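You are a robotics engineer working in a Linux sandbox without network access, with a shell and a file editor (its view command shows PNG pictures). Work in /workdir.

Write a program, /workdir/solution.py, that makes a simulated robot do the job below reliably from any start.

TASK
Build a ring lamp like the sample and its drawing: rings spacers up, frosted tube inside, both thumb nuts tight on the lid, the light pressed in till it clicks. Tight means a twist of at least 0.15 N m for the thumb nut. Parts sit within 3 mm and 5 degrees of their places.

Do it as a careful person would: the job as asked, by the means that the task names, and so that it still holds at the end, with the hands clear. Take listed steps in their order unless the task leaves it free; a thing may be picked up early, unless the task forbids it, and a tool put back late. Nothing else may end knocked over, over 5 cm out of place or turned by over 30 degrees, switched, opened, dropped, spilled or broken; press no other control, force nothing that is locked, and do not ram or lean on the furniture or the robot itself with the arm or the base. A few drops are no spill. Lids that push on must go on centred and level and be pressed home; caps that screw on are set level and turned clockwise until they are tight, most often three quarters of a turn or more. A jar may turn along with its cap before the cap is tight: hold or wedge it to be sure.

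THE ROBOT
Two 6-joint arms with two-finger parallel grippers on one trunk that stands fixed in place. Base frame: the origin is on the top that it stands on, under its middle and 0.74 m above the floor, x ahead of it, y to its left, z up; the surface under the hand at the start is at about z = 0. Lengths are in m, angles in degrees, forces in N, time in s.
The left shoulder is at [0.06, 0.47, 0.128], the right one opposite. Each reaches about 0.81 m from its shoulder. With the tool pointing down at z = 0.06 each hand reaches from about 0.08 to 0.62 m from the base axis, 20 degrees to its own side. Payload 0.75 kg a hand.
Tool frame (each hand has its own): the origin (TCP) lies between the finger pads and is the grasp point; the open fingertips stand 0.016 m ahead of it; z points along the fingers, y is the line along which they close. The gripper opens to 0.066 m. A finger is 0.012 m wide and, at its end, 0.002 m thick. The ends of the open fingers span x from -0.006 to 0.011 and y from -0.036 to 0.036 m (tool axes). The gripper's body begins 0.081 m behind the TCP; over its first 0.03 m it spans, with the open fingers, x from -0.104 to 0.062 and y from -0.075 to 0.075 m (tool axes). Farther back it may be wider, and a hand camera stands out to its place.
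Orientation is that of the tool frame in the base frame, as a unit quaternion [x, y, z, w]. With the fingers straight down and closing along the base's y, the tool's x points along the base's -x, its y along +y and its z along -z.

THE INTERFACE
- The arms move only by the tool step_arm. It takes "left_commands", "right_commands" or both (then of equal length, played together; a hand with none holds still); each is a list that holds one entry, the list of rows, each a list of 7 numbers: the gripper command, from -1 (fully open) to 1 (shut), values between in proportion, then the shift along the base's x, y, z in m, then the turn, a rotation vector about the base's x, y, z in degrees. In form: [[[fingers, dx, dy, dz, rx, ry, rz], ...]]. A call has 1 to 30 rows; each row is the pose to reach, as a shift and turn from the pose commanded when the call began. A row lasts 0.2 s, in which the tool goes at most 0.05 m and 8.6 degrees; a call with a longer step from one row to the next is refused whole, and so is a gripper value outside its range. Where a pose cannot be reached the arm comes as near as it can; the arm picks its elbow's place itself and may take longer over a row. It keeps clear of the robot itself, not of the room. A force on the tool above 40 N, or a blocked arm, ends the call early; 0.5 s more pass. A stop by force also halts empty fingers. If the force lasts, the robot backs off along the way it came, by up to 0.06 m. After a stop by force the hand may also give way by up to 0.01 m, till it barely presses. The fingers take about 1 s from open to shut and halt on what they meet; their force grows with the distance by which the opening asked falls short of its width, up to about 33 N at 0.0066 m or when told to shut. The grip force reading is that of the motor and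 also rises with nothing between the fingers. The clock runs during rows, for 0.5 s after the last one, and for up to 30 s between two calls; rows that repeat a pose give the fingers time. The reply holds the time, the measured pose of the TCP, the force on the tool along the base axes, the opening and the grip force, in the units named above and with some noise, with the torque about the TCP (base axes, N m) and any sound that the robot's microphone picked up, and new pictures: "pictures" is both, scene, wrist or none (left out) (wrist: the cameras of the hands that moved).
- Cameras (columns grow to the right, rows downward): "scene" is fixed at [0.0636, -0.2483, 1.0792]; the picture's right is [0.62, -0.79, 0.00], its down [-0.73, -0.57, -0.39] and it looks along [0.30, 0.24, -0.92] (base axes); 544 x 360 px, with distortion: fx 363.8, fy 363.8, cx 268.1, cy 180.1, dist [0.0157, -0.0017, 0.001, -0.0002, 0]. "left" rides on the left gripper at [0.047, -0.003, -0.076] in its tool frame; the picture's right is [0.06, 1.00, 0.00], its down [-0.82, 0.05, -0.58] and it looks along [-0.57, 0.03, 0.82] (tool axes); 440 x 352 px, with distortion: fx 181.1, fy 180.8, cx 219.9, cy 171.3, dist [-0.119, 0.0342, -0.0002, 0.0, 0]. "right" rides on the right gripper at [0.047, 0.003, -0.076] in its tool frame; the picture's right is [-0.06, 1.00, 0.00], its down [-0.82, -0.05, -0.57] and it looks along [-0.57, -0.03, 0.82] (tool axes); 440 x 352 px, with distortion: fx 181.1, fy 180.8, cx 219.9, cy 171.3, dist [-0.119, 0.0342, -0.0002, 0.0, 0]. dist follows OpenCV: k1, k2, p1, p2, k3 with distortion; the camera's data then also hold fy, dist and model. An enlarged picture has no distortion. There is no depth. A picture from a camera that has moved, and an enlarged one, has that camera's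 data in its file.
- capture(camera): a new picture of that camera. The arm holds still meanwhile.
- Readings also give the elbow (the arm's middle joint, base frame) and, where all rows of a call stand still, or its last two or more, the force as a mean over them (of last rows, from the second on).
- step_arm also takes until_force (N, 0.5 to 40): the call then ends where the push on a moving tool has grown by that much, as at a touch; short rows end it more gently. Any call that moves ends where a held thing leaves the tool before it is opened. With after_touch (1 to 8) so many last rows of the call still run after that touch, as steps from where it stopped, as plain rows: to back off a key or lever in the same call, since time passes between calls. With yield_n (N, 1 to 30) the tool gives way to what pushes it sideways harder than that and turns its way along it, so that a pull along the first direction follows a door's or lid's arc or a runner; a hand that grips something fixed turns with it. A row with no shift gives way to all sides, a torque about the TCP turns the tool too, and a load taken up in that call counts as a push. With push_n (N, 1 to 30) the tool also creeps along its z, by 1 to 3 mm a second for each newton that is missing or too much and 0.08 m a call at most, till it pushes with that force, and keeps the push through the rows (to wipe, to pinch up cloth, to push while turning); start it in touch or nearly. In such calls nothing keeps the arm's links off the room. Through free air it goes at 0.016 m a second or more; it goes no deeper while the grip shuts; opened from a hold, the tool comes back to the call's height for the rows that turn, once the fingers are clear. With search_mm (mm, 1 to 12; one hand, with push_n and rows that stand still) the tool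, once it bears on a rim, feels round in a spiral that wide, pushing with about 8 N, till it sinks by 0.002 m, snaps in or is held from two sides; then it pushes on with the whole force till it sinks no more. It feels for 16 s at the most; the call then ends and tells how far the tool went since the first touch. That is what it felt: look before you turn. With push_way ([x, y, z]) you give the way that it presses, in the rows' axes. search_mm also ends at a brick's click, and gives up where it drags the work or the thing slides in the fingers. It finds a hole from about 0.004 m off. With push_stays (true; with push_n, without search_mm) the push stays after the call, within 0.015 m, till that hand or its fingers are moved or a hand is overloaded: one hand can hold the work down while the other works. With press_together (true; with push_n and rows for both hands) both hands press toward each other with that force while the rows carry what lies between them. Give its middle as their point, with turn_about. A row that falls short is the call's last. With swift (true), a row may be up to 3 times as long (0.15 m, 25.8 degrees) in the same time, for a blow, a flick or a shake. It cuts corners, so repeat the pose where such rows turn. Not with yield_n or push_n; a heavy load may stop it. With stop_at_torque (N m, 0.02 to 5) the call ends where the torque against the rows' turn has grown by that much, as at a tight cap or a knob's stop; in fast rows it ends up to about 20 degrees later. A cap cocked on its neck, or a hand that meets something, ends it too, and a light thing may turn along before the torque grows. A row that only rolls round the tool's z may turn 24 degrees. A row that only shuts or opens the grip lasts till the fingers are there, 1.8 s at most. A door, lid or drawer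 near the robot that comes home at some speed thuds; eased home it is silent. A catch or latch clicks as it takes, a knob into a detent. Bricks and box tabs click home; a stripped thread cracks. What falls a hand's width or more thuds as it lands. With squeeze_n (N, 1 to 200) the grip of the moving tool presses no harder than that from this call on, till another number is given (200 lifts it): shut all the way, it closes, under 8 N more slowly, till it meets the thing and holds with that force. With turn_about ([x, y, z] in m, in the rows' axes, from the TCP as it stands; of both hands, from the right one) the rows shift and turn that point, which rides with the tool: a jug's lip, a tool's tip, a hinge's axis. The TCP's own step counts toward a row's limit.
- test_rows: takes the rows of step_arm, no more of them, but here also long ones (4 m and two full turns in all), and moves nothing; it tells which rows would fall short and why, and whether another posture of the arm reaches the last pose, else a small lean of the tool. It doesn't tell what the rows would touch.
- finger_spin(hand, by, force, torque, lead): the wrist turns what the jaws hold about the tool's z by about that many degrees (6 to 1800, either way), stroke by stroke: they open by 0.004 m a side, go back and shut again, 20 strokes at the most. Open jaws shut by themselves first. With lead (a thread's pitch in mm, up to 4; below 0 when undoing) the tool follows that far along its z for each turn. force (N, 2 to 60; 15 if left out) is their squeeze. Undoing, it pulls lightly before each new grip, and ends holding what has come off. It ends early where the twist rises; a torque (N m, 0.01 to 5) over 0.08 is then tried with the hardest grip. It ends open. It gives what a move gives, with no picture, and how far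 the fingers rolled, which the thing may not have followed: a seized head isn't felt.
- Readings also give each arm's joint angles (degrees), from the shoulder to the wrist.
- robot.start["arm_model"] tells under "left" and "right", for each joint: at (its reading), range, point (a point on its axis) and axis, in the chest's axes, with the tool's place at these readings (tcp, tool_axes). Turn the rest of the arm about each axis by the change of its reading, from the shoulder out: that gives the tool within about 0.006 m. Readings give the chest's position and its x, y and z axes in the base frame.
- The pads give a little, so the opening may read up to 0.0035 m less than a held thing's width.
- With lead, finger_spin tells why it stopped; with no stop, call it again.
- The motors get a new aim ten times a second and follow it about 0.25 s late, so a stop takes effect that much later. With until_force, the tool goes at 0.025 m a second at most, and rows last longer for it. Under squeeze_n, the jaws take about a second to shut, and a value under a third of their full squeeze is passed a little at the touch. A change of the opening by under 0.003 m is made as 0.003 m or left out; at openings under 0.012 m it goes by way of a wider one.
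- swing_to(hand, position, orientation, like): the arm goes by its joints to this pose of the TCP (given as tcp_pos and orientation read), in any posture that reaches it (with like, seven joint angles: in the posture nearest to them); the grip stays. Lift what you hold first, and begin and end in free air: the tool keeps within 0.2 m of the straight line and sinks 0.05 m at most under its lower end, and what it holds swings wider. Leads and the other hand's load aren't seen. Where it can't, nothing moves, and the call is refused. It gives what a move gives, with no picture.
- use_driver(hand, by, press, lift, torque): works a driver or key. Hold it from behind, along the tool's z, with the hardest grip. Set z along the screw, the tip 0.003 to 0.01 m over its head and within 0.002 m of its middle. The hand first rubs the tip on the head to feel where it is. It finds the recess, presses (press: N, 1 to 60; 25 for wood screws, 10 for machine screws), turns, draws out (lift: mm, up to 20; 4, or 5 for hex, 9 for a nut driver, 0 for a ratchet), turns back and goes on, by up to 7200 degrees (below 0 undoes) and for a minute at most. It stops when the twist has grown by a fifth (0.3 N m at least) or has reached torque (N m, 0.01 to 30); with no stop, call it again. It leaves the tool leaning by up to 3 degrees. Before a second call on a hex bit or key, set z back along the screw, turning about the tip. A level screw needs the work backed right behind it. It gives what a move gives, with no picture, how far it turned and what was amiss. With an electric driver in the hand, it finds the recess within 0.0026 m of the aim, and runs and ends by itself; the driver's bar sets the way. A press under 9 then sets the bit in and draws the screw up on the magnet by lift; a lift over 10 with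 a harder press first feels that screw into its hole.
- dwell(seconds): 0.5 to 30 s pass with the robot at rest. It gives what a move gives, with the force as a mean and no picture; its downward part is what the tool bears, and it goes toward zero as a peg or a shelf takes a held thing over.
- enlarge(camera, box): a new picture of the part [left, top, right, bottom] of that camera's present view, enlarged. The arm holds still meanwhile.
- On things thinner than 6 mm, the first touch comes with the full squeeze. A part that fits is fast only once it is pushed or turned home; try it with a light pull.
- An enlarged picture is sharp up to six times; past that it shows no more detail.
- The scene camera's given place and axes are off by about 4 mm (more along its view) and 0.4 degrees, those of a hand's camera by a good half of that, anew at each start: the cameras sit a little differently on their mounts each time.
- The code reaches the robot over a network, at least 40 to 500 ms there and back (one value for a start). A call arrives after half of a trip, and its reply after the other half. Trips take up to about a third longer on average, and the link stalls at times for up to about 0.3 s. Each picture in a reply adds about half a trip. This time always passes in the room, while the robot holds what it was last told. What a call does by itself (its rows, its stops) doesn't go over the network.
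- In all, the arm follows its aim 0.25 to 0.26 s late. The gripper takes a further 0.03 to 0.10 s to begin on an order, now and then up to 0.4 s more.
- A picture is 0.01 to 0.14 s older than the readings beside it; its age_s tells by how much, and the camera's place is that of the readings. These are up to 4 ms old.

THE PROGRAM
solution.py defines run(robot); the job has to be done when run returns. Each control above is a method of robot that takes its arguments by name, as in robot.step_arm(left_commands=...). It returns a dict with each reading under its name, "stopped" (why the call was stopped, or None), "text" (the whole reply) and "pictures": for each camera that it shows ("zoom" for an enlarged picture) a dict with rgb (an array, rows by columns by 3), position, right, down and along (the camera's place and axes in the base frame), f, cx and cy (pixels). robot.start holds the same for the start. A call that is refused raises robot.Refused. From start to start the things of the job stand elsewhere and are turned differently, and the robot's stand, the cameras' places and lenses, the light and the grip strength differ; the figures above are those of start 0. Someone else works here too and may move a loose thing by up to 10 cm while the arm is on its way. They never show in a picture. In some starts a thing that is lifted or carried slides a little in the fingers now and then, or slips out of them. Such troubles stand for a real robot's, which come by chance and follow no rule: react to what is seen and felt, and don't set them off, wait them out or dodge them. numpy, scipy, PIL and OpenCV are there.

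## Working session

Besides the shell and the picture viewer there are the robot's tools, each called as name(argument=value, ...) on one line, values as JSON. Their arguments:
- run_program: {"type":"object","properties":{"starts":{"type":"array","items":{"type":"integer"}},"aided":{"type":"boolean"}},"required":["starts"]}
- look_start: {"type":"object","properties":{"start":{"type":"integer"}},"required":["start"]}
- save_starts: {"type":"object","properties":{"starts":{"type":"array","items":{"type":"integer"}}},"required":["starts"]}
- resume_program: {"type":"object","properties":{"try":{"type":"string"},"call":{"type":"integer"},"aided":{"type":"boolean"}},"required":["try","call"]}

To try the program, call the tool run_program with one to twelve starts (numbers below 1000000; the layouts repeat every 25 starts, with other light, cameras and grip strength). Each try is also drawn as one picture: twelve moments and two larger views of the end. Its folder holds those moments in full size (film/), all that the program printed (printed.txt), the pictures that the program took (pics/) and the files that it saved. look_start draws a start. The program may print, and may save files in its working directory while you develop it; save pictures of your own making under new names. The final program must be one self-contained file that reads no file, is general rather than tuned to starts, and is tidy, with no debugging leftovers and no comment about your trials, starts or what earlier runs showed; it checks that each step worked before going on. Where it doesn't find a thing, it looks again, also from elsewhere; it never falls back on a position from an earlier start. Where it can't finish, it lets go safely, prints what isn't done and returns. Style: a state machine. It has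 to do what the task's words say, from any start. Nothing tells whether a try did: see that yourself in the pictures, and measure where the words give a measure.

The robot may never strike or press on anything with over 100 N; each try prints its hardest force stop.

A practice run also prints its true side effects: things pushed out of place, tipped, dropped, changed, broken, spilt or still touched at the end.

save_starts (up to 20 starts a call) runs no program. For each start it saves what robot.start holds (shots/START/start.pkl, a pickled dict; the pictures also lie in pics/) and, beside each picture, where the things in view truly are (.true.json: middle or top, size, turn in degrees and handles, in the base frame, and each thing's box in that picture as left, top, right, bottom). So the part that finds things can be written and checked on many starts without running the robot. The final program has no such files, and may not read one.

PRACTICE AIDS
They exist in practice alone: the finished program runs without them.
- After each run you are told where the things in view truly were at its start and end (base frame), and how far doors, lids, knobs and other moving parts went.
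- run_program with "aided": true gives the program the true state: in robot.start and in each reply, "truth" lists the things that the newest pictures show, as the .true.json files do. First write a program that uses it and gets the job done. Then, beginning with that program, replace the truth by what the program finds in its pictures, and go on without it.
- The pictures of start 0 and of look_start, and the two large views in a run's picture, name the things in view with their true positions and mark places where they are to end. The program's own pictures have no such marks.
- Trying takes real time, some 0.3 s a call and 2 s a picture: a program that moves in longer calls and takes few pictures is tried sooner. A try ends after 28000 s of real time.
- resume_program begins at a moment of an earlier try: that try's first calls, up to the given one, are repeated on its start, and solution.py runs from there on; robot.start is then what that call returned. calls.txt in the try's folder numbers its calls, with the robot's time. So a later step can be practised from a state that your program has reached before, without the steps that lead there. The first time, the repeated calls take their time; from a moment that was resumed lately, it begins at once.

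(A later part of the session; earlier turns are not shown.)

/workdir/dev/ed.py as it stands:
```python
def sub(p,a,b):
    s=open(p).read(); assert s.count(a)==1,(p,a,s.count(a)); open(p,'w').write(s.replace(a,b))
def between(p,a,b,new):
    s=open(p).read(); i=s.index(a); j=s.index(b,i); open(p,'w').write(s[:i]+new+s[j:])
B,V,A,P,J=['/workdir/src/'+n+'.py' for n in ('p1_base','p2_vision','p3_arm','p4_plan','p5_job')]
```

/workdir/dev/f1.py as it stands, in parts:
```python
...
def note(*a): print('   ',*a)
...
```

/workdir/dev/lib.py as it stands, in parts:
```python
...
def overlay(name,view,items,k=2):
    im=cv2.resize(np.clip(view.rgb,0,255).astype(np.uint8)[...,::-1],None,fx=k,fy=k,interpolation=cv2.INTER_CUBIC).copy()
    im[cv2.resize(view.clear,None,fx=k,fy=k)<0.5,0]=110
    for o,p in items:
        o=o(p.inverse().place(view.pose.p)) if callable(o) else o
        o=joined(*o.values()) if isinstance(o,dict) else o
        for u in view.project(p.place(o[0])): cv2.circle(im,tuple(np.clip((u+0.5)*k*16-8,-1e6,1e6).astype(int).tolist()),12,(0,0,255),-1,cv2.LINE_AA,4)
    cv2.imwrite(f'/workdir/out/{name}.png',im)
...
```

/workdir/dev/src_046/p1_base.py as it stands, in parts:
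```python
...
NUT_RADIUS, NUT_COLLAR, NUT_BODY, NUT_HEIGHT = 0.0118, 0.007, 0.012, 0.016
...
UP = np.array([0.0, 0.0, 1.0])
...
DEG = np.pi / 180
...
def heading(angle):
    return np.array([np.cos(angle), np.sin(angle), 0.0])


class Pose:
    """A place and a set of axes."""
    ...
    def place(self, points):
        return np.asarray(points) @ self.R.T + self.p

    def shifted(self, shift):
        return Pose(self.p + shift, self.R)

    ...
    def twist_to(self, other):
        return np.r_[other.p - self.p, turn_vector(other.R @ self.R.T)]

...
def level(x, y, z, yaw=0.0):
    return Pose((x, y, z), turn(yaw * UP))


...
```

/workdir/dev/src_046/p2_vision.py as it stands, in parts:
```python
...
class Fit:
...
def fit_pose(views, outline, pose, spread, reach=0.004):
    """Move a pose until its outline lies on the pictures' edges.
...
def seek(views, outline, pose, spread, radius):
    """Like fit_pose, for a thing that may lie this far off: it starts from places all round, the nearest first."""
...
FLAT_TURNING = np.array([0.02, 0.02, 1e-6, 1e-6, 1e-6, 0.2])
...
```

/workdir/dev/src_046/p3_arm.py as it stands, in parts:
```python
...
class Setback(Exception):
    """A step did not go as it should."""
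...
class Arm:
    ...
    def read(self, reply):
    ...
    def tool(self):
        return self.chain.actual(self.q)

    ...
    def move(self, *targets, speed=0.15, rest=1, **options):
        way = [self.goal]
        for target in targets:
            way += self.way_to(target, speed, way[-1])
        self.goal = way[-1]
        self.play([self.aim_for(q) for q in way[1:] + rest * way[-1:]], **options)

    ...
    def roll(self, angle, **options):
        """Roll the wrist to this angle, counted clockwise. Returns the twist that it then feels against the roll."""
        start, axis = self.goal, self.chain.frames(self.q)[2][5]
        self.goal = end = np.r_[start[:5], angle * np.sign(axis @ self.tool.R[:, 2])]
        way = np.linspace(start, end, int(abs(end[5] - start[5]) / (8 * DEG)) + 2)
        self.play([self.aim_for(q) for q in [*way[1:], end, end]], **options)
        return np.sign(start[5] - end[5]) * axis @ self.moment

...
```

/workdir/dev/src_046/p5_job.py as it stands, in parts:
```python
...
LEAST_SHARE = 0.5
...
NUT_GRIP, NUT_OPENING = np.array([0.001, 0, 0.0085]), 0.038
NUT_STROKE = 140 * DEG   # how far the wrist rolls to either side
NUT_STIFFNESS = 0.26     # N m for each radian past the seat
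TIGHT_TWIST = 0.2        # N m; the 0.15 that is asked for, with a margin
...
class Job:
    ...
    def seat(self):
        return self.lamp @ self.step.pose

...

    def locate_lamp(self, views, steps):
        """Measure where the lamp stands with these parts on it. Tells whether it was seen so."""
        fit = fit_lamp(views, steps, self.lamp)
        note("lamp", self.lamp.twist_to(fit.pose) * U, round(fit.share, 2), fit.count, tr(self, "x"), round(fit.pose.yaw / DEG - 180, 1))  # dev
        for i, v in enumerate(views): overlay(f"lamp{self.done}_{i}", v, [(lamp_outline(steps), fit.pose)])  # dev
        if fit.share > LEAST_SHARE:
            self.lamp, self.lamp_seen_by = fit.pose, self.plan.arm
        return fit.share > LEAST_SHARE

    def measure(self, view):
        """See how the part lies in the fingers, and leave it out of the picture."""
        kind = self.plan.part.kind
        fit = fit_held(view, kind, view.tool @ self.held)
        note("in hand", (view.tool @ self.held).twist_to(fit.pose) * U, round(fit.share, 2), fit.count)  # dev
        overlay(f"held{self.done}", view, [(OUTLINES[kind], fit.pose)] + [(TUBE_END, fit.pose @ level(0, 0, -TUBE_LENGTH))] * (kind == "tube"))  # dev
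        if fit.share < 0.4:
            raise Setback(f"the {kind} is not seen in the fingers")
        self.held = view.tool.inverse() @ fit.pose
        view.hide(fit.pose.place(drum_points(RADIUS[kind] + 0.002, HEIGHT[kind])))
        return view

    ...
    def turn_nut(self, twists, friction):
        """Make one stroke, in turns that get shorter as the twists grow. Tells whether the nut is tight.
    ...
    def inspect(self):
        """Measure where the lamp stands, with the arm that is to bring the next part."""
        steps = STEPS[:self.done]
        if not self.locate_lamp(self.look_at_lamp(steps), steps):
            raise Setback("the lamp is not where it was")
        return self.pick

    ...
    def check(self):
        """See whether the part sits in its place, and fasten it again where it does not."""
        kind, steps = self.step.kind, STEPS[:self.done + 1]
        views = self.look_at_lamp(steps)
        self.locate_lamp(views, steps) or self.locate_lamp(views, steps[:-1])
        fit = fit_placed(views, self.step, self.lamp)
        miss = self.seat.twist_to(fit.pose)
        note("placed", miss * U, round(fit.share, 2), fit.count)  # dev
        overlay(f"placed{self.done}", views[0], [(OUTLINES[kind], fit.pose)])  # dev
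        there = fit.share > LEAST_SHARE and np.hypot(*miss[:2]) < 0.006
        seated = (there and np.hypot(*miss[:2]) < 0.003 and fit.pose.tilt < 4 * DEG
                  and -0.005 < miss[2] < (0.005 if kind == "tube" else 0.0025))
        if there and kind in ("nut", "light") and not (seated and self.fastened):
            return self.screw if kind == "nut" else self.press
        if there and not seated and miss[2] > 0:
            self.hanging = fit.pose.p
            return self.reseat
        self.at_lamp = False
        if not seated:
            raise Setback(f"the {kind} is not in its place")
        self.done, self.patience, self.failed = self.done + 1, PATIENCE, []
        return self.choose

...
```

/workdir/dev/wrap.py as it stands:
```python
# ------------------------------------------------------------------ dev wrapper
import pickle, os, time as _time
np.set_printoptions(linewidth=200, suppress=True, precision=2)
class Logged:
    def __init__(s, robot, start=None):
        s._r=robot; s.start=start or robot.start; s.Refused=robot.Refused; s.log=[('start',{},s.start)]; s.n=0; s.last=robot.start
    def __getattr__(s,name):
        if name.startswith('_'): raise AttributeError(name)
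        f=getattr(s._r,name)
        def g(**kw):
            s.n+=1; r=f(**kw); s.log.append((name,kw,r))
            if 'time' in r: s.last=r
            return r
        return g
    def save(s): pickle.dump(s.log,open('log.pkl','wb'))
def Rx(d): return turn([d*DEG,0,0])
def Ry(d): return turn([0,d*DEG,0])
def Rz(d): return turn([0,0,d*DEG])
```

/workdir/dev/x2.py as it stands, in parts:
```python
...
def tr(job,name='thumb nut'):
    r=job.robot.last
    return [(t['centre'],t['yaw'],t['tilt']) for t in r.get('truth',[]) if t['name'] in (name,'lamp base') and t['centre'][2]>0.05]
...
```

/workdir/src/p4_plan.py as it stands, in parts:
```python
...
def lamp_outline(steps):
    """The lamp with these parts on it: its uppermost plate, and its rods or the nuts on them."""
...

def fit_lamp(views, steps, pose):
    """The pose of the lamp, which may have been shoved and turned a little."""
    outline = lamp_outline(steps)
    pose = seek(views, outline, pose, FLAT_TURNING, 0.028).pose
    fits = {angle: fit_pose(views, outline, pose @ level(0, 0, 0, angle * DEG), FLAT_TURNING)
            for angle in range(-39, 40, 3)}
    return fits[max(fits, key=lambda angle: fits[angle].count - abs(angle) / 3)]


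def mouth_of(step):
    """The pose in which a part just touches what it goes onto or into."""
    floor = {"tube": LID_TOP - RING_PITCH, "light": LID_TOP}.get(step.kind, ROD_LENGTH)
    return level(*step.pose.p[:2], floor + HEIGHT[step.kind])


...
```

```bash
cd /workdir; cat src/p2_vision.py
```

```text
# ------------------------------------------------------------------ pictures

MAT_COLOUR = np.array([0.835, 1.0, 0.78])


def loft(*sections):
    """The corners of a convex body, from sections given as (z, x span, y span)."""
    return np.array([(x, y, z) for z, xs, ys in sections for x in xs for y in ys])


FINGER_PARTS = [loft((0.0175, (-0.007, 0.007), (-0.001, 0.003)), (-0.06, (-0.022, 0.0235), (0.001, 0.026))),
                loft((-0.045, (-0.02, 0.026), (0.018, 0.045)), (-0.07, (-0.02, 0.026), (0.001, 0.045)))]


def white_balance(rgb):
    """Gains for the three colours that give the mat its usual hue."""
    pixels = cv2.blur(rgb, (3, 3)).reshape(-1, 3).astype(float)
    mat = pixels[(pixels[:, 1] > pixels[:, 0] + 5) & (pixels[:, 1] > np.maximum(pixels[:, 2], 45))]
    if len(mat) < 2000:
        return np.ones(3)
    return MAT_COLOUR / np.median(mat / mat[:, 1:2], axis=0)


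def ramp(values, low, high):
    return np.clip((values - low) / (high - low), 0, 1)


class View:
    """A picture with its lens, the pose it was taken from and what its colours suggest."""

    def __init__(self, picture, pose, gains):
        self.pose = pose
        self.focal = np.array([picture["f"], picture.get("fy", picture["f"])])
        self.centre = np.array([picture["cx"], picture["cy"]]) - 0.5
        self.distortion = np.array(picture.get("dist", np.zeros(5)), float)
        self.rgb = (picture["rgb"] * gains).astype(np.float32)
        self.size = np.array(self.rgb.shape[1::-1])
        self.clear = np.ones(self.rgb.shape[:2], np.float32)
        self.bloom = 0.0
        self.layers = {}

    def layer(self, name):
        if name not in self.layers:
            r, g, b = cv2.split(cv2.GaussianBlur(self.rgb, (0, 0), 0.6))
            warm, blue = np.log((r + 4) / (g + 4)), np.log((b + 4) / (g + 4))
            green = ramp(-warm, 0.04, 0.11) * ramp(-blue, 0.04, 0.11) * ramp(blue, -0.6, -0.45)
            glow = r - 0.4 * g - 0.4 * b
            self.layers[name] = {
                "glow": lambda: glow,
                "colour": lambda: np.array([r, g, b]),
                "blue": lambda: b,
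                "dark": lambda: -g,
                "rim": lambda: ramp(b / np.maximum(cv2.morphologyEx(b, cv2.MORPH_OPEN, np.ones((7, 7))), 8), 1.05, 1.2)
                * ramp(blue, -0.33, -0.23) * (1 - green),
                "wood": lambda: ramp(warm - blue, 0.3, 0.45) * ramp(warm, -0.04, 0.03) * ramp(r, 45, 65) * ramp(
                    glow / np.maximum(cv2.dilate(glow, np.ones((5, 5))), 1), 0.35, 0.6),
                "mat": lambda: green,
                "brass": lambda: ramp(warm, -0.06, 0.0) * ramp(r, 50, 70) * np.maximum(
                    ramp(-blue, 0.4, 0.6), ramp(r, 215, 240)),
                "grey": lambda: (1 - green) * ramp(blue, -0.3, -0.2),
                "spot": lambda: ramp(r / np.maximum(cv2.morphologyEx(r, cv2.MORPH_OPEN, self.probe()), 8), 1.2, 1.45),
            }[name]().astype(np.float32)
        return self.layers[name]

    def probe(self):
        """A patch somewhat wider than the pale spot on the light."""
        width = int(np.clip(0.02 * self.focal[0] / max(self.pose.p[2] - LIGHT_HEIGHT, 0.05), 5, 60)) | 1
        return np.ones((width, width), np.uint8)

    def project(self, points, pose=None):
        pose = pose or self.pose
        local = (np.asarray(points) - pose.p) @ pose.R
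        flat = local[..., :2] / np.maximum(local[..., 2:], 0.2 * np.linalg.norm(local, axis=-1, keepdims=True))
        r2 = (flat ** 2).sum(-1, keepdims=True)
        k1, k2, p1, p2, k3 = self.distortion
        skew = 2 * flat.prod(-1, keepdims=True) * (p1, p2) + (r2 + 2 * flat ** 2) * (p2, p1)
        return (flat * (1 + r2 * (k1 + r2 * (k2 + r2 * k3))) + skew) * self.focal + self.centre

    def rays(self, pixels):
        matrix = np.array([[self.focal[0], 0, self.centre[0]], [0, self.focal[1], self.centre[1]], [0, 0, 1]])
        flat = cv2.undistortPoints(np.asarray(pixels, float).reshape(-1, 1, 2), matrix, self.distortion)[:, 0]
        return np.c_[flat, np.ones(len(flat))]

    def sample(self, image, pixels):
        return ndimage.map_coordinates(image, np.moveaxis(pixels[..., ::-1], -1, 0), order=1)

    def shows(self, point):
        """Whether a point lies in the clear part of the picture and is seen from well above."""
        return unit(self.pose.p - point)[2] > 0.5 and self.sample(self.clear, self.project([point]))[0] > 0.5

    def coarseness(self, point):
        """A measure of how much of a level surface one pixel covers at a point."""
        return self.pose.p[2] / unit(self.pose.p - point)[2] ** 2

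    def hide(self, points):
        """Leave out the part of the picture that a convex thing covers."""
        hull = cv2.convexHull(np.clip(self.project(points), -9999, 9999).astype(np.int32))
        cv2.fillConvexPoly(self.clear, hull, 0.0)

    def hide_fingers(self, tool, opening):
        for part, side in itertools.product(FINGER_PARTS, (-1, 1)):
            self.hide(tool.place((part + (0, opening / 2, 0)) * (1, side, 1)))

    def trace(self, outline, pose, reach):
        """Find the picture's edges within so many pixels of an outline."""
        found = [self.trace_curve(curve, pose, layer, reach) for layer, curve in outline.items()]
        return Edges(*map(np.concatenate, zip(*found)))

    def trace_curve(self, curve, pose, layer, reach):
        """Seek across a curve for where the layer falls off outward, or the colour changes in any way."""
        points, outward, along = pose.place(curve[0]), curve[1] @ pose.R.T, curve[2] @ pose.R.T
        pixels = self.project(points)
        normals = unit((self.project(points + 1e-4 * along) - pixels)[:, ::-1] * (1, -1))
        normals *= np.sign(((self.project(points + 1e-4 * outward) - pixels) * normals).sum(1))[:, None]
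        steps = np.arange(-np.ceil(reach) - 1.5, np.ceil(reach) + 1.6, 0.5)
        lines = pixels[:, None] + normals[:, None] * steps[:, None]
        profile = np.array([self.sample(plane, lines) for plane in self.layer(layer).reshape(-1, *self.clear.shape)])
        drop, steps = profile[..., :-4] - profile[..., 4:], steps[2:-2]
        drop = np.linalg.norm(drop, axis=0) if layer == "colour" else drop[0]
        best = 1 + np.argmax((drop * np.exp(-0.3 * (steps / reach) ** 2))[:, 1:-1], axis=1)
        before, peak, after = (drop[np.arange(len(best)), best + k] for k in (-1, 0, 1))
        offsets = steps[best] + 0.25 * np.clip((after - before) / np.maximum(2 * peak - before - after, 1e-6), -2, 2)
        seen = self.sample(self.clear, lines).min(axis=1) > 0.9
        found = seen & (peak > 9) & (peak >= np.maximum(before, after))
        return curve[0][found], (pixels + normals * offsets[:, None])[found], normals[found], seen


@dataclass
class Edges:
    """Points of an outline, and the picture's edges that were found for them."""
    points: np.ndarray
    pixels: np.ndarray
    normals: np.ndarray
    seen: np.ndarray

    def misses(self, view, pose, camera=None):
        return ((view.project(pose.place(self.points), camera) - self.pixels) * self.normals).sum(1)


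# ------------------------------------------------------------------ outlines
# An outline names, for each layer of a picture, the curves that show in it.

def circle(radius, count, centre=(0, 0, 0), hole=False):
    """A curve: points, the way out of the material at each, and the edge's direction."""
    angles = np.arange(count) * 2 * np.pi / count
    out = np.c_[np.cos(angles), np.sin(angles), np.zeros(count)]
    return np.array([centre + radius * out, -out if hole else out, cross(UP, out)])


def joined(*curves):
    return np.concatenate(curves, axis=1)


def moved(curve, shift):
    return np.array([curve[0] + shift, curve[1], curve[2]])


def bore_of(kind):
    return LID_BORE if kind == "lid" else RING_BORE


def plate_outline(kind, holes=False):
    """The upper face of a ring or the lid. Its rod holes lie on the x axis."""
    curves = [circle(PLATE_RADIUS[kind], 72), circle(bore_of(kind), 48, hole=True)]
    if holes:
        curves += [circle(HOLE_RADIUS, 16, (side * ROD_OFFSET, 0, 0), hole=True) for side in (-1, 1)]
    return {"glow": joined(*curves)}


def rod_sides(camera, floor=0.0, inner=-1.0, outer=BASE_RADIUS, rods=(-1, 1)):
    """The rods' sides, as far as a camera sees them against the plate at the height floor above the base."""
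    heights = np.arange(floor + 0.003, ROD_LENGTH - 0.001, 0.0015)
    curves = [np.zeros((3, 0, 3))]
    for rod, side in itertools.product(rods, (-1, 1)):
        axis = heights[:, None] * UP + (rod * ROD_OFFSET, 0, 0)
        across = side * unit(cross(UP, axis - camera))
        points = axis + 1.1 * ROD_RADIUS * across
        behind = camera + (points - camera) * (camera[2] - floor) / np.maximum(camera[2] - points[:, 2:], 1e-3)
        radius = np.hypot(behind[:, 0], behind[:, 1])
        backed = (radius > inner + 0.004) & (radius < outer - 0.004)
        curves.append(np.array([points, -across, 0 * points + UP])[:, backed])
    return joined(*curves)


def base_outline(camera):
    return {"glow": joined(circle(BASE_RADIUS, 72), rod_sides(camera))}


def drum_sides(camera, radius, height):
    """The two lines at which a camera sees the side of a cylinder end. Its top lies at the origin."""
    if np.hypot(*camera[:2]) <= radius:
        return np.zeros((3, 0, 3))
    depths = np.linspace(0.1, 0.9, int(height / min(0.003, radius / 2)))[:, None] * height * UP
    spread = np.arccos(radius / np.hypot(*camera[:2]))
    outs = [heading(np.arctan2(camera[1], camera[0]) + side * spread) for side in (-1, 1)]
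    return joined(*[[radius * out - depths, 0 * depths + out, 0 * depths + UP] for out in outs])


def drum_border(camera, radius, height, count=48, foot=True):
    """What a camera above it sees of the border of a cylinder whose top lies at the origin."""
    rim = circle(radius, count)
    far = ((camera - rim[0]) * rim[1]).sum(1) < 0
    return joined(rim[:, far], moved(rim[:, ~far & foot], -height * UP), drum_sides(camera, radius, height))


def body_outline(kind):
    """All edges of a small round part that show, from whichever side it is seen."""
    rims = [circle(radius, 32, -depth * UP) for radius, *ends in DRUMS[kind] for depth in ends]

    def outline(camera):
        curve = joined(*rims, *[moved(drum_sides(camera, radius, bottom - top), -top * UP)
                                for radius, top, bottom in DRUMS[kind]])
        x, y, z = (curve[0] + unit(camera - curve[0]) * np.linspace(0, 0.03, 25)[:, None, None]).T
        hidden = [(np.hypot(x, y) < radius - 0.0002) & (-z > top + 0.0002) & (-z < bottom - 0.0002)
                  for radius, top, bottom in DRUMS[kind]]
        return {"colour": curve[:, ~np.any(hidden, axis=(0, 2))]}

    return outline


def tube_outline(camera):
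    return {"blue": joined(drum_border(camera, TUBE_RADIUS, TUBE_LENGTH), TUBE_END)}


def light_outline(camera):
    head = moved(drum_border(camera + 0.001 * UP, LIGHT_RADIUS, LIGHT_HEAD - 0.001), -0.001 * UP)
    return {"dark": joined(head, circle(LIGHT_SPOT, 32, hole=True))}


TUBE_END = circle(TUBE_BORE, 48, hole=True)
SPACERS = joined(*[moved(side, (x, y, RING_PITCH - PLATE_THICKNESS) + along * side[2])
                   for side in [circle(SPACER_WIDTH / 2, 4)] for along in (-0.002, 0, 0.002)
                   for x, y in itertools.product((-SPACER_OFFSET, SPACER_OFFSET), repeat=2)])
ROD_END = circle(ROD_RADIUS - 0.001, 24)
NUT_FACE = joined(circle(NUT_RADIUS, 48), circle(ROD_RADIUS, 24, hole=True))
NUT_BACK = joined(circle(NUT_RADIUS, 48, (NUT_BODY - NUT_HEIGHT) * UP), circle(NUT_COLLAR, 24), circle(ROD_RADIUS, 24))
OUTLINES = {**{kind: plate_outline(kind, holes=True) for kind in PLATE_RADIUS},
            "base": base_outline, "tube": tube_outline, "nut": {"colour": NUT_FACE}, "light": light_outline}


def jacobian_of(function, count, step=1e-6):
    base = function(np.zeros(count))
    return base, np.transpose([(function(step * e) - base) / step for e in np.eye(count)])


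@dataclass
class Fit:
    pose: Pose
    share: float
    count: int


def fit_pose(views, outline, pose, spread, reach=0.004):
    """Move a pose until its outline lies on the pictures' edges.

    spread tells how far it may go along and about the base axes; reach, how far
    from the outline the first edges are sought. The outline may be a function of
    the camera's place in the thing's own axes. Each of several views may be a little off by itself.
    """
    start, slack = pose, np.zeros((len(views), 3))
    spread = np.r_[spread, 0.3, np.full(slack.size, 0.001 if len(views) > 1 else 1e-6)]
    for narrowing in (1, 0.6, 0.3, 0.15, 0.05, 0.05):
        traced = []
        for view, shift in zip(views, slack):
            width = max(2.0, narrowing * reach * view.focal[0] / np.linalg.norm(view.pose.p - pose.p))
            shape = outline(pose.inverse().place(view.pose.p)) if callable(outline) else outline
            traced.append((view, shift, view.trace(shape, pose.shifted(shift), width), width))
        scale = np.array([0.25 * width for _, _, edges, width in traced for _ in edges.points])
        if len(scale) < 8:
            return Fit(pose, 0.0, 0)
        misses, J = jacobian_of(lambda x: np.concatenate(
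            [e.misses(v, pose.nudged(x).shifted(shift)) + v.bloom + x[6] for v, shift, e, _ in traced]), 7)
        J = np.c_[J, block_diag(*np.split(J[:, :3], np.cumsum([len(e.points) for _, _, e, _ in traced])[:-1]))]
        moved, step = np.r_[start.twist_to(pose), 0, slack.ravel()], np.zeros(len(spread))
        for _ in range(5):
            weights = 1 / (1 + ((misses + J @ step) / scale) ** 2) ** 2 / scale ** 2
            step = -np.linalg.solve((J.T * weights) @ J + np.diag(spread ** -2),
                                    (J.T * weights) @ misses + moved / spread ** 2)
        pose, slack = pose.nudged(step), slack + step[7:].reshape(-1, 3)
    good = int((np.abs(misses + J @ step) < 0.8).sum())
    return Fit(pose, good / max(1, sum(e.seen.sum() for _, _, e, _ in traced)), good)


def seek(views, outline, pose, spread, radius):
    """Like fit_pose, for a thing that may lie this far off: it starts from places all round, the nearest first."""
    best = Fit(pose, 0.0, 0)
    for k in range(int((radius / 0.002) ** 2) + 1):
        fit = fit_pose(views, outline, pose @ Pose(0.002 * np.sqrt(k) * heading(2.4 * k)), spread)
        best = max(best, fit, key=lambda f: f.count)
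        if best.share > 0.65:
            break
    return best


FLAT = np.array([0.02, 0.02, 1e-6, 1e-6, 1e-6, 1e-6])
FLAT_TURNING = np.array([0.02, 0.02, 1e-6, 1e-6, 1e-6, 0.2])
UPRIGHT = np.array([0.02, 0.02, 0.02, 1e-6, 1e-6, 1e-6])
FREE = np.array([0.02, 0.02, 0.02, 0.2, 0.2, 0.2])


def hole_yaw(views, pose):
    """The turn of a plate about its own axis that puts its rod holes on two dark spots."""
    angles = np.arange(-90, 90) * DEG
    ring = np.stack([ROD_OFFSET * np.c_[np.cos(angles + a), np.sin(angles + a), 0 * angles] for a in (0, np.pi)])
    spot, around = circle(0.55 * HOLE_RADIUS, 8)[0], circle(1.7 * HOLE_RADIUS, 12)[0]
    total, weight = np.zeros((2, 180)), np.full((2, 180), 1e-6)
    for view in views:
        inner, outer = (view.project(pose.place(ring[:, :, None] + s)) for s in (spot, around))
        seen = view.sample(view.clear, outer).min(-1) > 0.9
        face = np.percentile(view.sample(view.layer("glow"), outer), 25, axis=-1)
        total += seen * (1 - np.percentile(view.sample(view.layer("glow"), inner), 80, axis=-1)
                         / np.maximum(face, 20)) * (face > 20)
        weight += seen
    score = ndimage.gaussian_filter1d((total / weight).sum(0), 1.5, mode="wrap")
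    return angles[np.argmax(score)]


def shows_spacers(view, pose):
    edges = view.trace({"colour": SPACERS}, pose, 1.0)
    return len(edges.points) >= 0.17 * edges.seen.sum()


def rod_yaw(views, pose):
    """The turn of the base that puts its rods on two dark lines."""
    def darkness(angle):
        turned, drops = pose @ level(0, 0, 0, angle), []
        for view in views:
            points, inward, _ = rod_sides(turned.inverse().place(view.pose.p))
            beside, on = (view.project(turned.place(points + k * ROD_RADIUS * inward)) for k in (-0.8, 1))
            drops.append((view.sample(view.layer("glow"), beside) - view.sample(view.layer("glow"), on))
                         * (view.sample(view.clear, on) > 0.9))
        return np.concatenate(drops).sum()

    return max(np.arange(0, 180, 2) * DEG, key=darkness)


# ----------------------------------------------------------------- detection

CELL = 0.002
AREA, NEAR_AREA = (0.04, 0.70, -0.66, 0.68), (0.06, 0.53, -0.59, 0.59)


def plate_zones(kind, top=PLATE_THICKNESS):
    inner, outer = bore_of(kind), PLATE_RADIUS[kind]
    return [("wood", False, top, 0, inner - 0.004), ("wood", True, top, inner + 0.002, inner + 0.008),
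            ("wood", True, top, outer - 0.006, outer - 0.002), ("wood", False, top, outer + 0.002, outer + 0.006)]


# Each kind is a set of bands round its middle: (layer, expected there, height, inner radius, outer radius).
# The first band lies on the thing's top.
PATTERNS = {kind: plate_zones(kind) for kind in PLATE_RADIUS}
PATTERNS["base"] = [("wood", True, BASE_TOP, 0, 0.022), ("wood", True, BASE_TOP, 0.044, 0.053),
                    ("wood", False, BASE_TOP, 0.059, 0.065)]
PATTERNS["nut"] = [("brass", True, NUT_HEIGHT, 0.005, 0.0095), ("brass", False, NUT_HEIGHT, 0.016, 0.021),
                   ("mat", True, NUT_HEIGHT, 0.022, 0.03)]
PATTERNS["light"] = [("grey", True, LIGHT_HEIGHT, 0, 0.015), ("spot", True, LIGHT_HEIGHT, 0, 0.004),
                     ("spot", False, LIGHT_HEIGHT, 0.01, 0.014), ("mat", True, LIGHT_HEIGHT, 0.026, 0.036)]
PATTERNS["tube"] = [("rim", True, TUBE_LENGTH, 0.0217, 0.0237), ("rim", False, TUBE_LENGTH, 0, 0.017),
                    ("grey", True, 0.09, 0, 0.018), ("grey", True, 0.03, 0, 0.018)]

# What is left of that where a part has fallen and may lie any way.
FALLEN_PATTERNS = {**{kind: plate_zones(kind, RING_PITCH) for kind in PLATE_RADIUS},
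                   "nut": [("brass", True, 0.011, 0, 0.006), ("brass", False, 0.011, 0.018, 0.024)],
                   "light": [("grey", True, 0.018, 0, 0.013), ("grey", False, 0.018, 0.028, 0.034)],
                   "tube": [("grey", True, TUBE_RADIUS, 0, 0.02), ("grey", False, TUBE_RADIUS, 0.058, 0.064)]}


def band(inner, outer):
    half = int(outer / CELL) + 1
    radius = np.hypot(*np.mgrid[-half:half + 1, -half:half + 1]) * CELL
    kernel = ((radius >= inner) & (radius <= outer)).astype(np.float32)
    return kernel / kernel.sum()


def top_view(views, layer, height, area):
    """A layer of the pictures laid on a level plane, and how well each cell was seen."""
    x, y = np.meshgrid(np.arange(area[0], area[1], CELL), np.arange(area[2], area[3], CELL), indexing="ij")
    cells = np.stack([x, y, np.full_like(x, height)], -1)
    total, weight = np.zeros(x.shape, np.float32), np.zeros(x.shape, np.float32)
    for view in views:
        pixels = view.project(cells).astype(np.float32)
        steep = unit(view.pose.p - cells)[..., 2]
        seen = cv2.remap(view.clear, pixels, None, cv2.INTER_LINEAR) * ramp(steep, 0.5, 1.0) ** 2
        total += seen * cv2.remap(view.layer(layer), pixels, None, cv2.INTER_LINEAR)
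        weight += seen
    return total / np.maximum(weight, 1e-6), (weight > 0.003).astype(np.float32)


def detect(views, kinds, area=AREA, least=0.6, patterns=PATTERNS):
    """The things of these kinds in the pictures, best first, as (score, kind, pose of the top)."""
    maps, found = {}, []
    for kind in kinds:
        scores = []
        for layer, expected, height, inner, outer in patterns[kind]:
            if (layer, height) not in maps:
                maps[layer, height] = top_view(views, layer, height, area)
            image, seen = maps[layer, height]
            cover = cv2.filter2D(seen, -1, band(inner, outer), borderType=cv2.BORDER_CONSTANT)
            mean = cv2.filter2D(image * seen, -1, band(inner, outer), borderType=cv2.BORDER_CONSTANT)
            mean /= np.maximum(cover, 1e-3)
            scores.append((mean if expected else 1 - mean) * (cover > 0.55))
        score = 0.7 * np.min(scores, axis=0) + 0.3 * np.mean(scores, axis=0)
        for i, j in np.argwhere((score > least) & (score == ndimage.maximum_filter(score, 9))):
            top = level(area[0] + i * CELL, area[2] + j * CELL, patterns[kind][0][2])
            found.append((float(score[i, j]), kind, top))
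    kept = []
    for candidate in sorted(found, key=lambda c: -c[0]):
        if all(apart(candidate[2].p, other[2].p) > 0.022 for other in kept):
            kept.append(candidate)
    return kept


def blob_middle(views, kind, point):
    """The middle of the patch of a fallen part's colour that lies near a point."""
    layer, _, height, _, _ = FALLEN_PATTERNS[kind][0]
    for _ in range(4):
        area = around(point, np.hypot(RADIUS[kind], HEIGHT[kind] / 2))
        point = area[::2] + CELL * np.array(ndimage.center_of_mass(top_view(views, layer, height, area)[0] ** 2 + 1e-6))
    return point


def around(point, radius):
    return point[0] - radius, point[0] + radius, point[1] - radius, point[1] + radius


# --------------------------------------------------------------- calibration

def levelled(view):
    """The camera's pose, tipped so that the rings' bores come out round and of the right size."""
    mask = (view.layer("wood") > 0.5).astype(np.uint8)
    contours, family = cv2.findContours(mask, cv2.RETR_CCOMP, cv2.CHAIN_APPROX_NONE)
    bores = [c[:, 0] for c, f in zip(contours, family[0] if contours else []) if f[3] >= 0 and len(c) > 40]
    bores = [view.rays(c[::len(c) // 20]) for c in bores if view.sample(view.clear, c).min() > 0.9]

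    def score(pose):
        total = 0.0
        for rays in bores:
            rays = rays @ pose.R.T
            if unit(rays)[:, 2].max() > -0.4:
                continue
            points = rays[:, :2] / rays[:, 2:] * (PLATE_THICKNESS - pose.p[2])
            middle = np.linalg.lstsq(np.c_[2 * points, np.ones(len(points))], (points ** 2).sum(1), rcond=None)[0]
            misfit = np.mean((np.linalg.norm(points - middle[:2], axis=1) - RING_BORE - 0.0005) ** 2)
            total += 1 / (1 + misfit / 0.0012 ** 2)
        return total

    best = view.pose
    for step, span in ((3 * DEG, 4), (DEG, 2), (0.3 * DEG, 2)):
        tips = itertools.product(np.arange(-span, span + 1) * step, repeat=2)
        best = max((best.nudged(np.array([0, 0, 0, a, b, 0])) for a, b in tips), key=score)
    return best


@dataclass
class Sighting:
    """A calibration picture: whose it is, the joint readings, and the edges of each landmark in it."""
    chain: Chain
    q: np.ndarray
    view: View
    edges: dict


def adjust(chains, sightings, landmarks, tolerance):
    """One step of fitting the arms' errors and the landmarks' places to all edges at once."""
    size = len(Chain.SPREAD)
    spread = np.r_[np.tile(Chain.SPREAD, len(chains)), np.full(2 * len(landmarks), 0.1)]
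    H = np.diag(spread ** -2)
    g = np.r_[np.concatenate([c.errors for c in chains]), np.zeros(2 * len(landmarks))] / spread ** 2
    slack = np.diag(np.repeat([0.0002, 0.03 * DEG], 3) ** -2)
    for s in sightings:
        chain, load = s.chain, s.chain.load(s.q)
        camera = chain.actual(s.q) @ chain.lens()
        _, motion = jacobian_of(lambda e: camera.twist_to(
            chain.actual(s.q, chain.errors + e, load) @ chain.lens(chain.errors + e)), size)
        first = size * chains.index(chain)
        local_H, local_g = np.zeros((len(g) + 6,) * 2), np.zeros(len(g) + 6)
        for index, edges in s.edges.items():
            misses, J = jacobian_of(lambda x: edges.misses(s.view, landmarks[index][1], camera.nudged(x)), 6)
            misses = misses + chain.errors[Chain.BLOOM]
            rows = np.zeros((len(misses), len(local_g)))
            rows[:, first:first + size], rows[:, first + Chain.BLOOM], rows[:, -6:] = J @ motion, 1, J
            column = size * len(chains) + 2 * index
            rows[:, column:column + 2] = -J[:, :2]
            weights = 1 / (1 + (misses / tolerance) ** 2) ** 2 / tolerance ** 2
            local_H += (rows.T * weights) @ rows
            local_g += (rows.T * weights) @ misses
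        give = local_H[:-6, -6:] @ np.linalg.inv(local_H[-6:, -6:] + slack)
        H += local_H[:-6, :-6] - give @ local_H[-6:, :-6]
        g += local_g[:-6] - give @ local_g[-6:]
    step = -np.linalg.solve(H * np.outer(spread, spread), g * spread) * spread
    for k, chain in enumerate(chains):
        chain.errors = chain.errors + step[k * size:(k + 1) * size]
    for index, (_, pose) in enumerate(landmarks):
        pose.p[:2] += step[size * len(chains) + 2 * index:][:2]
    for s in sightings:
        s.view.pose, s.view.bloom = s.chain.actual(s.q) @ s.chain.lens(), s.chain.errors[Chain.BLOOM]


def calibrate(chains, sightings):
    """Learn the arms' errors from pictures of the rings. Returns the share of edges that then fit."""
    bore = {"glow": circle(RING_BORE, 48, hole=True)}
    for rough in (True, False):
        landmarks = []
        for s in sightings:
            s.edges = {}
            if rough:
                s.view.pose = levelled(s.view)
            for _, kind, pose in detect([s.view], RING_RADIUS, around(s.view.pose.p, 0.4), 0.75):
                outline = bore if rough else plate_outline(kind)
                fit = fit_pose([s.view], outline, pose, FLAT)
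                near = [i for i, (k, p) in enumerate(landmarks)
                        if apart(p.p, fit.pose.p) < (0.08 if k == kind else 0.045)]
                if fit.count > 20:
                    landmarks += [] if near else [(kind, fit.pose)]
                    s.edges[near[0] if near else len(landmarks) - 1] = s.view.trace(outline, fit.pose, 3)
        for tolerance in (40, 20, 10, 5, 3, 2, 1):
            adjust(chains, sightings, landmarks, tolerance)
    return refine(chains, sightings)


def refine(chains, sightings):
    """Improve a rough calibration with all rings in all pictures."""
    landmarks = [(kind, pose) for _, kind, pose in detect([s.view for s in sightings], PLATE_RADIUS, least=0.75)]
    for reach, tolerance in ((4, 1.5), (3, 0.7), (2, 0.4), (2, 0.4)):
        for s in sightings:
            s.edges = {i: s.view.trace(plate_outline(kind), pose, reach)
                       for i, (kind, pose) in enumerate(landmarks) if unit(s.view.pose.p - pose.p)[2] > 0.55}
            s.edges = {i: e for i, e in s.edges.items() if len(e.points) > 30}
        adjust(chains, sightings, landmarks, tolerance)
    shares = []
    for chain in chains:
        misses = [e.misses(s.view, landmarks[i][1]) + s.view.bloom
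                  for s in sightings if s.chain is chain for i, e in s.edges.items()]
        shares.append(np.mean(np.abs(np.concatenate(misses)) < 0.5) if len(misses) > 8 else 0.0)
    return min(shares)
```

```bash
cd /workdir; cat > /tmp/e.py <<'EOF'
exec(open('/workdir/dev/ed.py').read())
between(J,'    def turn_nut(self','    # The states.','''    def turn_nut(self, twists, friction):
        """Make one stroke, in turns that get shorter as the twists grow. Tells whether the nut is tight.

        The hand bears lightly on the nut, so that its thread takes and the lamp keeps still. Where the lamp
        turns along all the same, a lesser twist that is felt again and again will do. The stroke ends as soon
        as the opening tells that the fingers ride up on the nut's corners or slide off it.
        """
        arm, angle = self.plan.arm, -NUT_STROKE
        arm.move(arm.tool.shifted(-0.008 * UP))
        narrowest = arm.opening
        while angle < NUT_STROKE - 3 * DEG and 2 * NUT_RADIUS - 0.0032 < arm.opening < narrowest + 0.0006:
            narrowest = min(narrowest, arm.opening)
            angle += np.clip((TIGHT_TWIST - max(twists, default=0)) / NUT_STIFFNESS, 5 * DEG, 40 * DEG)
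            twists.append(arm.roll(min(angle, NUT_STROKE)) - friction)
            note("   twist", round(angle / DEG), round(twists[-1], 2), round(friction, 3), arm.opening, round(arm.tool.place(NUT_GRIP)[2] * 1e3 - self.seat.p[2] * 1e3, 1), [t[1] for t in tr(self)])  # dev
            if np.sum(np.greater(twists, TIGHT_TWIST)) >= 3 or np.sum(np.greater(twists, 0.85 * TIGHT_TWIST)) >= 7:
                return True
        return False

''')
EOF
python /tmp/e.py; cat dev/lib.py; cat dev/f1.py | head -40; python - <<'EOF'
import glob,re,collections
c=collections.Counter()
for d in sorted(glob.glob('/workdir/runs/03[78]_*')+glob.glob('/workdir/runs/04[026]_*')):
    o=[float(m[1]) for l in open(d+'/notes.txt') if (m:=re.match(r'\s+twist \S+ \S+ \S+ (\S+) ',l))]
    if o:
        import numpy as np
        print(d[-12:],len(o),np.percentile(o,[0,5,50,95,100]))
EOF
```

```text
import glob,sys,pickle,time
exec(''.join(open(f).read() for f in sorted(glob.glob('/workdir/src/p*.py')))+open('/workdir/dev/wrap.py').read()+open('/workdir/dev/x2.py').read())
def load(run): return pickle.load(open(f'/workdir/runs/{run}/log.pkl','rb'))
def reading(r,h): return Pose(r[h+'_tcp_pos'],Rotation.from_quat(r[h+'_orientation']).as_matrix())
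def qof(c,r,h): return c.solve(reading(r,h),np.array(r[h+'_joint angles'])[JOINTS]*DEG,c.nominal,False)[0]
def ck(run,n):
    _mod(); j=pickle.load(open(f'/workdir/runs/{run}/ck_{n:04d}.pkl','rb'))[0]
    for a in j.arms: a.snapped=False
    return j
def overlay(name,view,items,k=2):
    im=cv2.resize(np.clip(view.rgb,0,255).astype(np.uint8)[...,::-1],None,fx=k,fy=k,interpolation=cv2.INTER_CUBIC).copy()
    im[cv2.resize(view.clear,None,fx=k,fy=k)<0.5,0]=110
    for o,p in items:
        o=o(p.inverse().place(view.pose.p)) if callable(o) else o
        o=joined(*o.values()) if isinstance(o,dict) else o
        for u in view.project(p.place(o[0])): cv2.circle(im,tuple(np.clip((u+0.5)*k*16-8,-1e6,1e6).astype(int).tolist()),12,(0,0,255),-1,cv2.LINE_AA,4)
    cv2.imwrite(f'/workdir/out/{name}.png',im)
Exp=Job
import sys; A=sys.argv[1:]; sys.argv=['x']; __name__='<run_path>'; exec(open('/workdir/dev/lib.py').read())
import os,re
def note(*a): print('   ',*a)
def tour_views(run,which=-1):
    L=load(run); txt=open(f'runs/{run}/notes.txt').read()
    m=list(re.finditer(r'\[(\d+)\] t=\d+ step (\d+) (?:search|survey)\n(?:    .*\n)*\[(\d+)\]',txt))[which]
    off=int(re.match(r'\[(\d+)\]',txt)[1])
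    cks=sorted(int(f[3:7]) for f in os.listdir(f'runs/{run}') if f.startswith('ck_')); j=ck(run,max(c for c in cks if c<=int(m[3]))); views=[]; truth={}
    for n in range(int(m[1])+1-off,int(m[3])+1-off):
        r=L[n][2]
        for a in j.arms:
            if a.hand in r.get('pictures',{}): a.read(r); views.append(a.view())
        for t in r.get('truth',[]): truth[t['name'],tuple(t['centre'])]=t
    return j,views,list(truth.values())
if A:
  for x in A:
    run,_,w=x.partition(':'); j,views,truth=tour_views(run,int(w or -1)); print('==',run,len(views),j.done)
    for t in truth:
        if t['centre'][2]<0.06 and abs(t['centre'][1])<0.7 and (t['tilt']>2 or 'ring' in t['name'] and t['centre'][2]>0.009 and apart(t['centre'],j.lamp.p)>0.01): print('  truth',t['name'],t['centre'],t['tilt'])
    for v in views if j.done else (): v.hide(j.lamp_points)
    t0=time.time()
    for kind in sorted({s.kind for s in STEPS[j.done:]}):
        for p in recognise_fallen(views,kind): print('  FOUND',kind,p.middle*1e3,p.pose.R[:,2])
    print(round(time.time()-t0))
/037_start10 25 [0.021  0.021  0.0213 0.0225 0.023 ]
/037_start13 19 [0.0214  0.0214  0.0214  0.02263 0.0229 ]
s/037_start3 27 [0.0206 0.0212 0.0215 0.0229 0.0232]
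s/037_start4 18 [0.0213   0.0213   0.0213   0.021805 0.0224  ]
s/037_start6 19 [0.0212  0.0212  0.0215  0.02173 0.022  ]
s/037_start7 18 [0.0211   0.021185 0.0212   0.0227   0.0227  ]
/038_start10 18 [0.0213  0.0213  0.0213  0.02136 0.0217 ]
/038_start12 399 [0.0213 0.0213 0.0213 0.0217 0.0228]
/038_start14 90 [0.0207 0.0211 0.0215 0.0226 0.0229]
/038_start15 20 [0.0211  0.0211  0.0211  0.02184 0.0226 ]
/038_start16 33 [0.0211 0.0211 0.0213 0.0227 0.0229]
/038_start17 21 [0.0211 0.0212 0.0212 0.0223 0.0224]
/038_start23 24 [0.0213  0.0213  0.0213  0.02274 0.0228 ]
s/038_start8 89 [0.0195 0.0213 0.0213 0.0215 0.0227]
/040_start17 22 [0.0211 0.0211 0.022  0.0226 0.0226]
/042_start11 172 [0.0177  0.0207  0.0213  0.02188 0.0223 ]
/042_start18 67 [0.0211 0.0211 0.0211 0.0215 0.0215]
/042_start19 135 [0.0211 0.0211 0.0215 0.0226 0.0226]
/042_start20 133 [0.0211 0.0211 0.0211 0.0228 0.0228]
/042_start21 143 [0.0213  0.0213  0.0213  0.02251 0.0226 ]
/042_start22 148 [0.0212 0.0212 0.0212 0.0214 0.0225]
s/042_start9 141 [0.0212 0.0212 0.0212 0.0229 0.0229]
/046_start25 162 [0.0125  0.0213  0.0214  0.02258 0.0227 ]
/046_start26 137 [0.0213 0.0213 0.0213 0.0213 0.0218]
/046_start27 165 [0.0208  0.0211  0.0211  0.02184 0.0224 ]
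/046_start28 154 [0.0211 0.0211 0.0211 0.0227 0.0227]
/046_start29 78 [0.016   0.02077 0.0212  0.02166 0.0224 ]
/046_start30 147 [0.0213 0.0213 0.0213 0.0213 0.0227]
/046_start31 137 [0.0213 0.0213 0.0213 0.023  0.023 ]
/046_start32 141 [0.0215 0.0215 0.0215 0.0215 0.0218]
```

```bash
cd /workdir; cat > /tmp/e.py <<'EOF'
exec(open('/workdir/dev/ed.py').read())
between(V,'def seek(','FLAT = ','''def seek(views, outline, pose, spread, radius, step=0.002):
    """Like fit_pose, for a thing that may lie this far off: it starts from places all round, the nearest first."""
    best = Fit(pose, 0.0, 0)
    for k in range(int((radius / step) ** 2) + 1):
        fit = fit_pose(views, outline, pose @ Pose(step * np.sqrt(k) * heading(2.4 * k)), spread, 2 * step)
        best = max(best, fit, key=lambda f: f.count)
        if best.share > 0.65:
            break
    return best


''')
between(P,'def fit_lamp(','def mouth_of','''def fit_lamp(views, steps, pose, far=False):
    """The pose of the lamp, which may have been shoved and turned a little, or far."""
    outline = lamp_outline(steps)
    radius, step, swing = (0.11, 0.005, 87) if far else (0.028, 0.002, 39)
    pose = seek(views, outline, pose, FLAT_TURNING, radius, step).pose
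    fits = {angle: fit_pose(views, outline, pose @ level(0, 0, 0, angle * DEG), FLAT_TURNING)
            for angle in range(-swing, swing + 1, 3)}
    return fits[max(fits, key=lambda angle: fits[angle].count - abs(angle) / 3)]


''')
between(J,'    def locate_lamp(','    def measure(','''    def locate_lamp(self, views, *choices):
        """Measure where the lamp stands with one of these sets of parts on it. Tells whether it was seen so."""
        for far, steps in itertools.product((False, True), choices):
            fit = fit_lamp(views, steps, self.lamp, far)
            note("lamp", self.lamp.twist_to(fit.pose) * U, round(fit.share, 2), fit.count, tr(self, "x"), round(fit.pose.yaw / DEG - 180, 1))  # dev
            for i, v in enumerate(views): overlay(f"lamp{self.done}_{i}", v, [(lamp_outline(steps), fit.pose)])  # dev
            if fit.share > LEAST_SHARE and fit.count > 60:
                self.lamp, self.lamp_seen_by = fit.pose, None if far else self.plan.arm
                return True
        return False

''')
sub(J,'''            raise Setback("the lamp is not where it was")
        return self.pick''','''            raise Setback("the lamp is not to be seen")
        return self.pick if self.lamp_seen_by else self.choose''')
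sub(J,'self.locate_lamp(views, steps) or self.locate_lamp(views, steps[:-1])','self.locate_lamp(views, steps, steps[:-1])')
EOF
python /tmp/e.py; grep -h "^    lamp .*\] -\?[0-9.]*$" runs/04[26]_*/notes.txt | sed 's/.*\] \([0-9.]*\) \([0-9]*\) \[.*/\1 \2/' | sort -n | awk '{print}' | head -60 | tr '\n' ';'; echo; grep -h "^    lamp .*\] -\?[0-9.]*$" runs/04[26]_*/notes.txt | sed 's/.*\] \([0-9.]*\) \([0-9]*\) \[.*/\2 \1/' | awk '$2>0.5' | sort -n | head -20 | tr '\n' ';'; ls runs/046_start29 | grep ck_ | tr '\n' ' '
```

```text
0.13 42;0.13 43;0.13 43;0.14 42;0.14 45;0.15 45;0.15 49;0.15 50;0.15 50;0.16 51;0.16 65;0.44 227;0.47 249;0.47 261;0.55 241;0.55 270;0.55 285;0.56 289;0.57 241;0.57 242;0.57 245;0.57 250;0.57 296;0.58 247;0.58 265;0.59 249;0.59 257;0.59 261;0.6 254;0.6 259;0.6 264;0.6 313;0.61 262;0.61 262;0.61 263;0.61 265;0.61 266;0.61 341;0.62 260;0.62 263;0.62 264;0.62 267;0.62 267;0.62 269;0.62 269;0.62 270;0.62 298;0.62 320;0.63 265;0.63 267;0.63 271;0.63 272;0.63 274;0.63 276;0.63 281;0.63 323;0.63 325;0.63 327;0.63 347;0.64 219;
219 0.64;219 0.67;223 0.64;224 0.68;225 0.66;227 0.69;227 0.69;228 0.67;229 0.67;231 0.67;231 0.67;232 0.71;233 0.66;234 0.69;235 0.71;236 0.66;236 0.71;237 0.68;238 0.66;240 0.7;ck_0042.pkl ck_0061.pkl ck_0073.pkl ck_0080.pkl ck_0082.pkl ck_0090.pkl ck_0097.pkl ck_0099.pkl ck_0107.pkl ck_0114.pkl ck_0116.pkl ck_0126.pkl ck_0133.pkl ck_0135.pkl ck_0147.pkl ck_0154.pkl ck_0156.pkl ck_0165.pkl ck_0172.pkl ck_0174.pkl ck_0183.pkl ck_0190.pkl ck_0192.pkl ck_0200.pkl ck_0207.pkl ck_0209.pkl ck_0218.pkl ck_0243.pkl ck_0246.pkl ck_0259.pkl ck_0267.pkl ck_0269.pkl ck_0277.pkl ck_0284.pkl ck_0429.pkl ck_0436.pkl ck_0438.pkl ck_0484.pkl ck_0486.pkl ck_0532.pkl ck_0534.pkl ck_0580.pkl ck_0582.pkl ck_0628.pkl ck_0630.pkl ck_0676.pkl ck_0678.pkl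 ck_0724.pkl ck_0726.pkl ck_0772.pkl ck_0774.pkl ck_0820.pkl ck_0822.pkl ck_0868.pkl ck_0870.pkl ck_0916.pkl 
```

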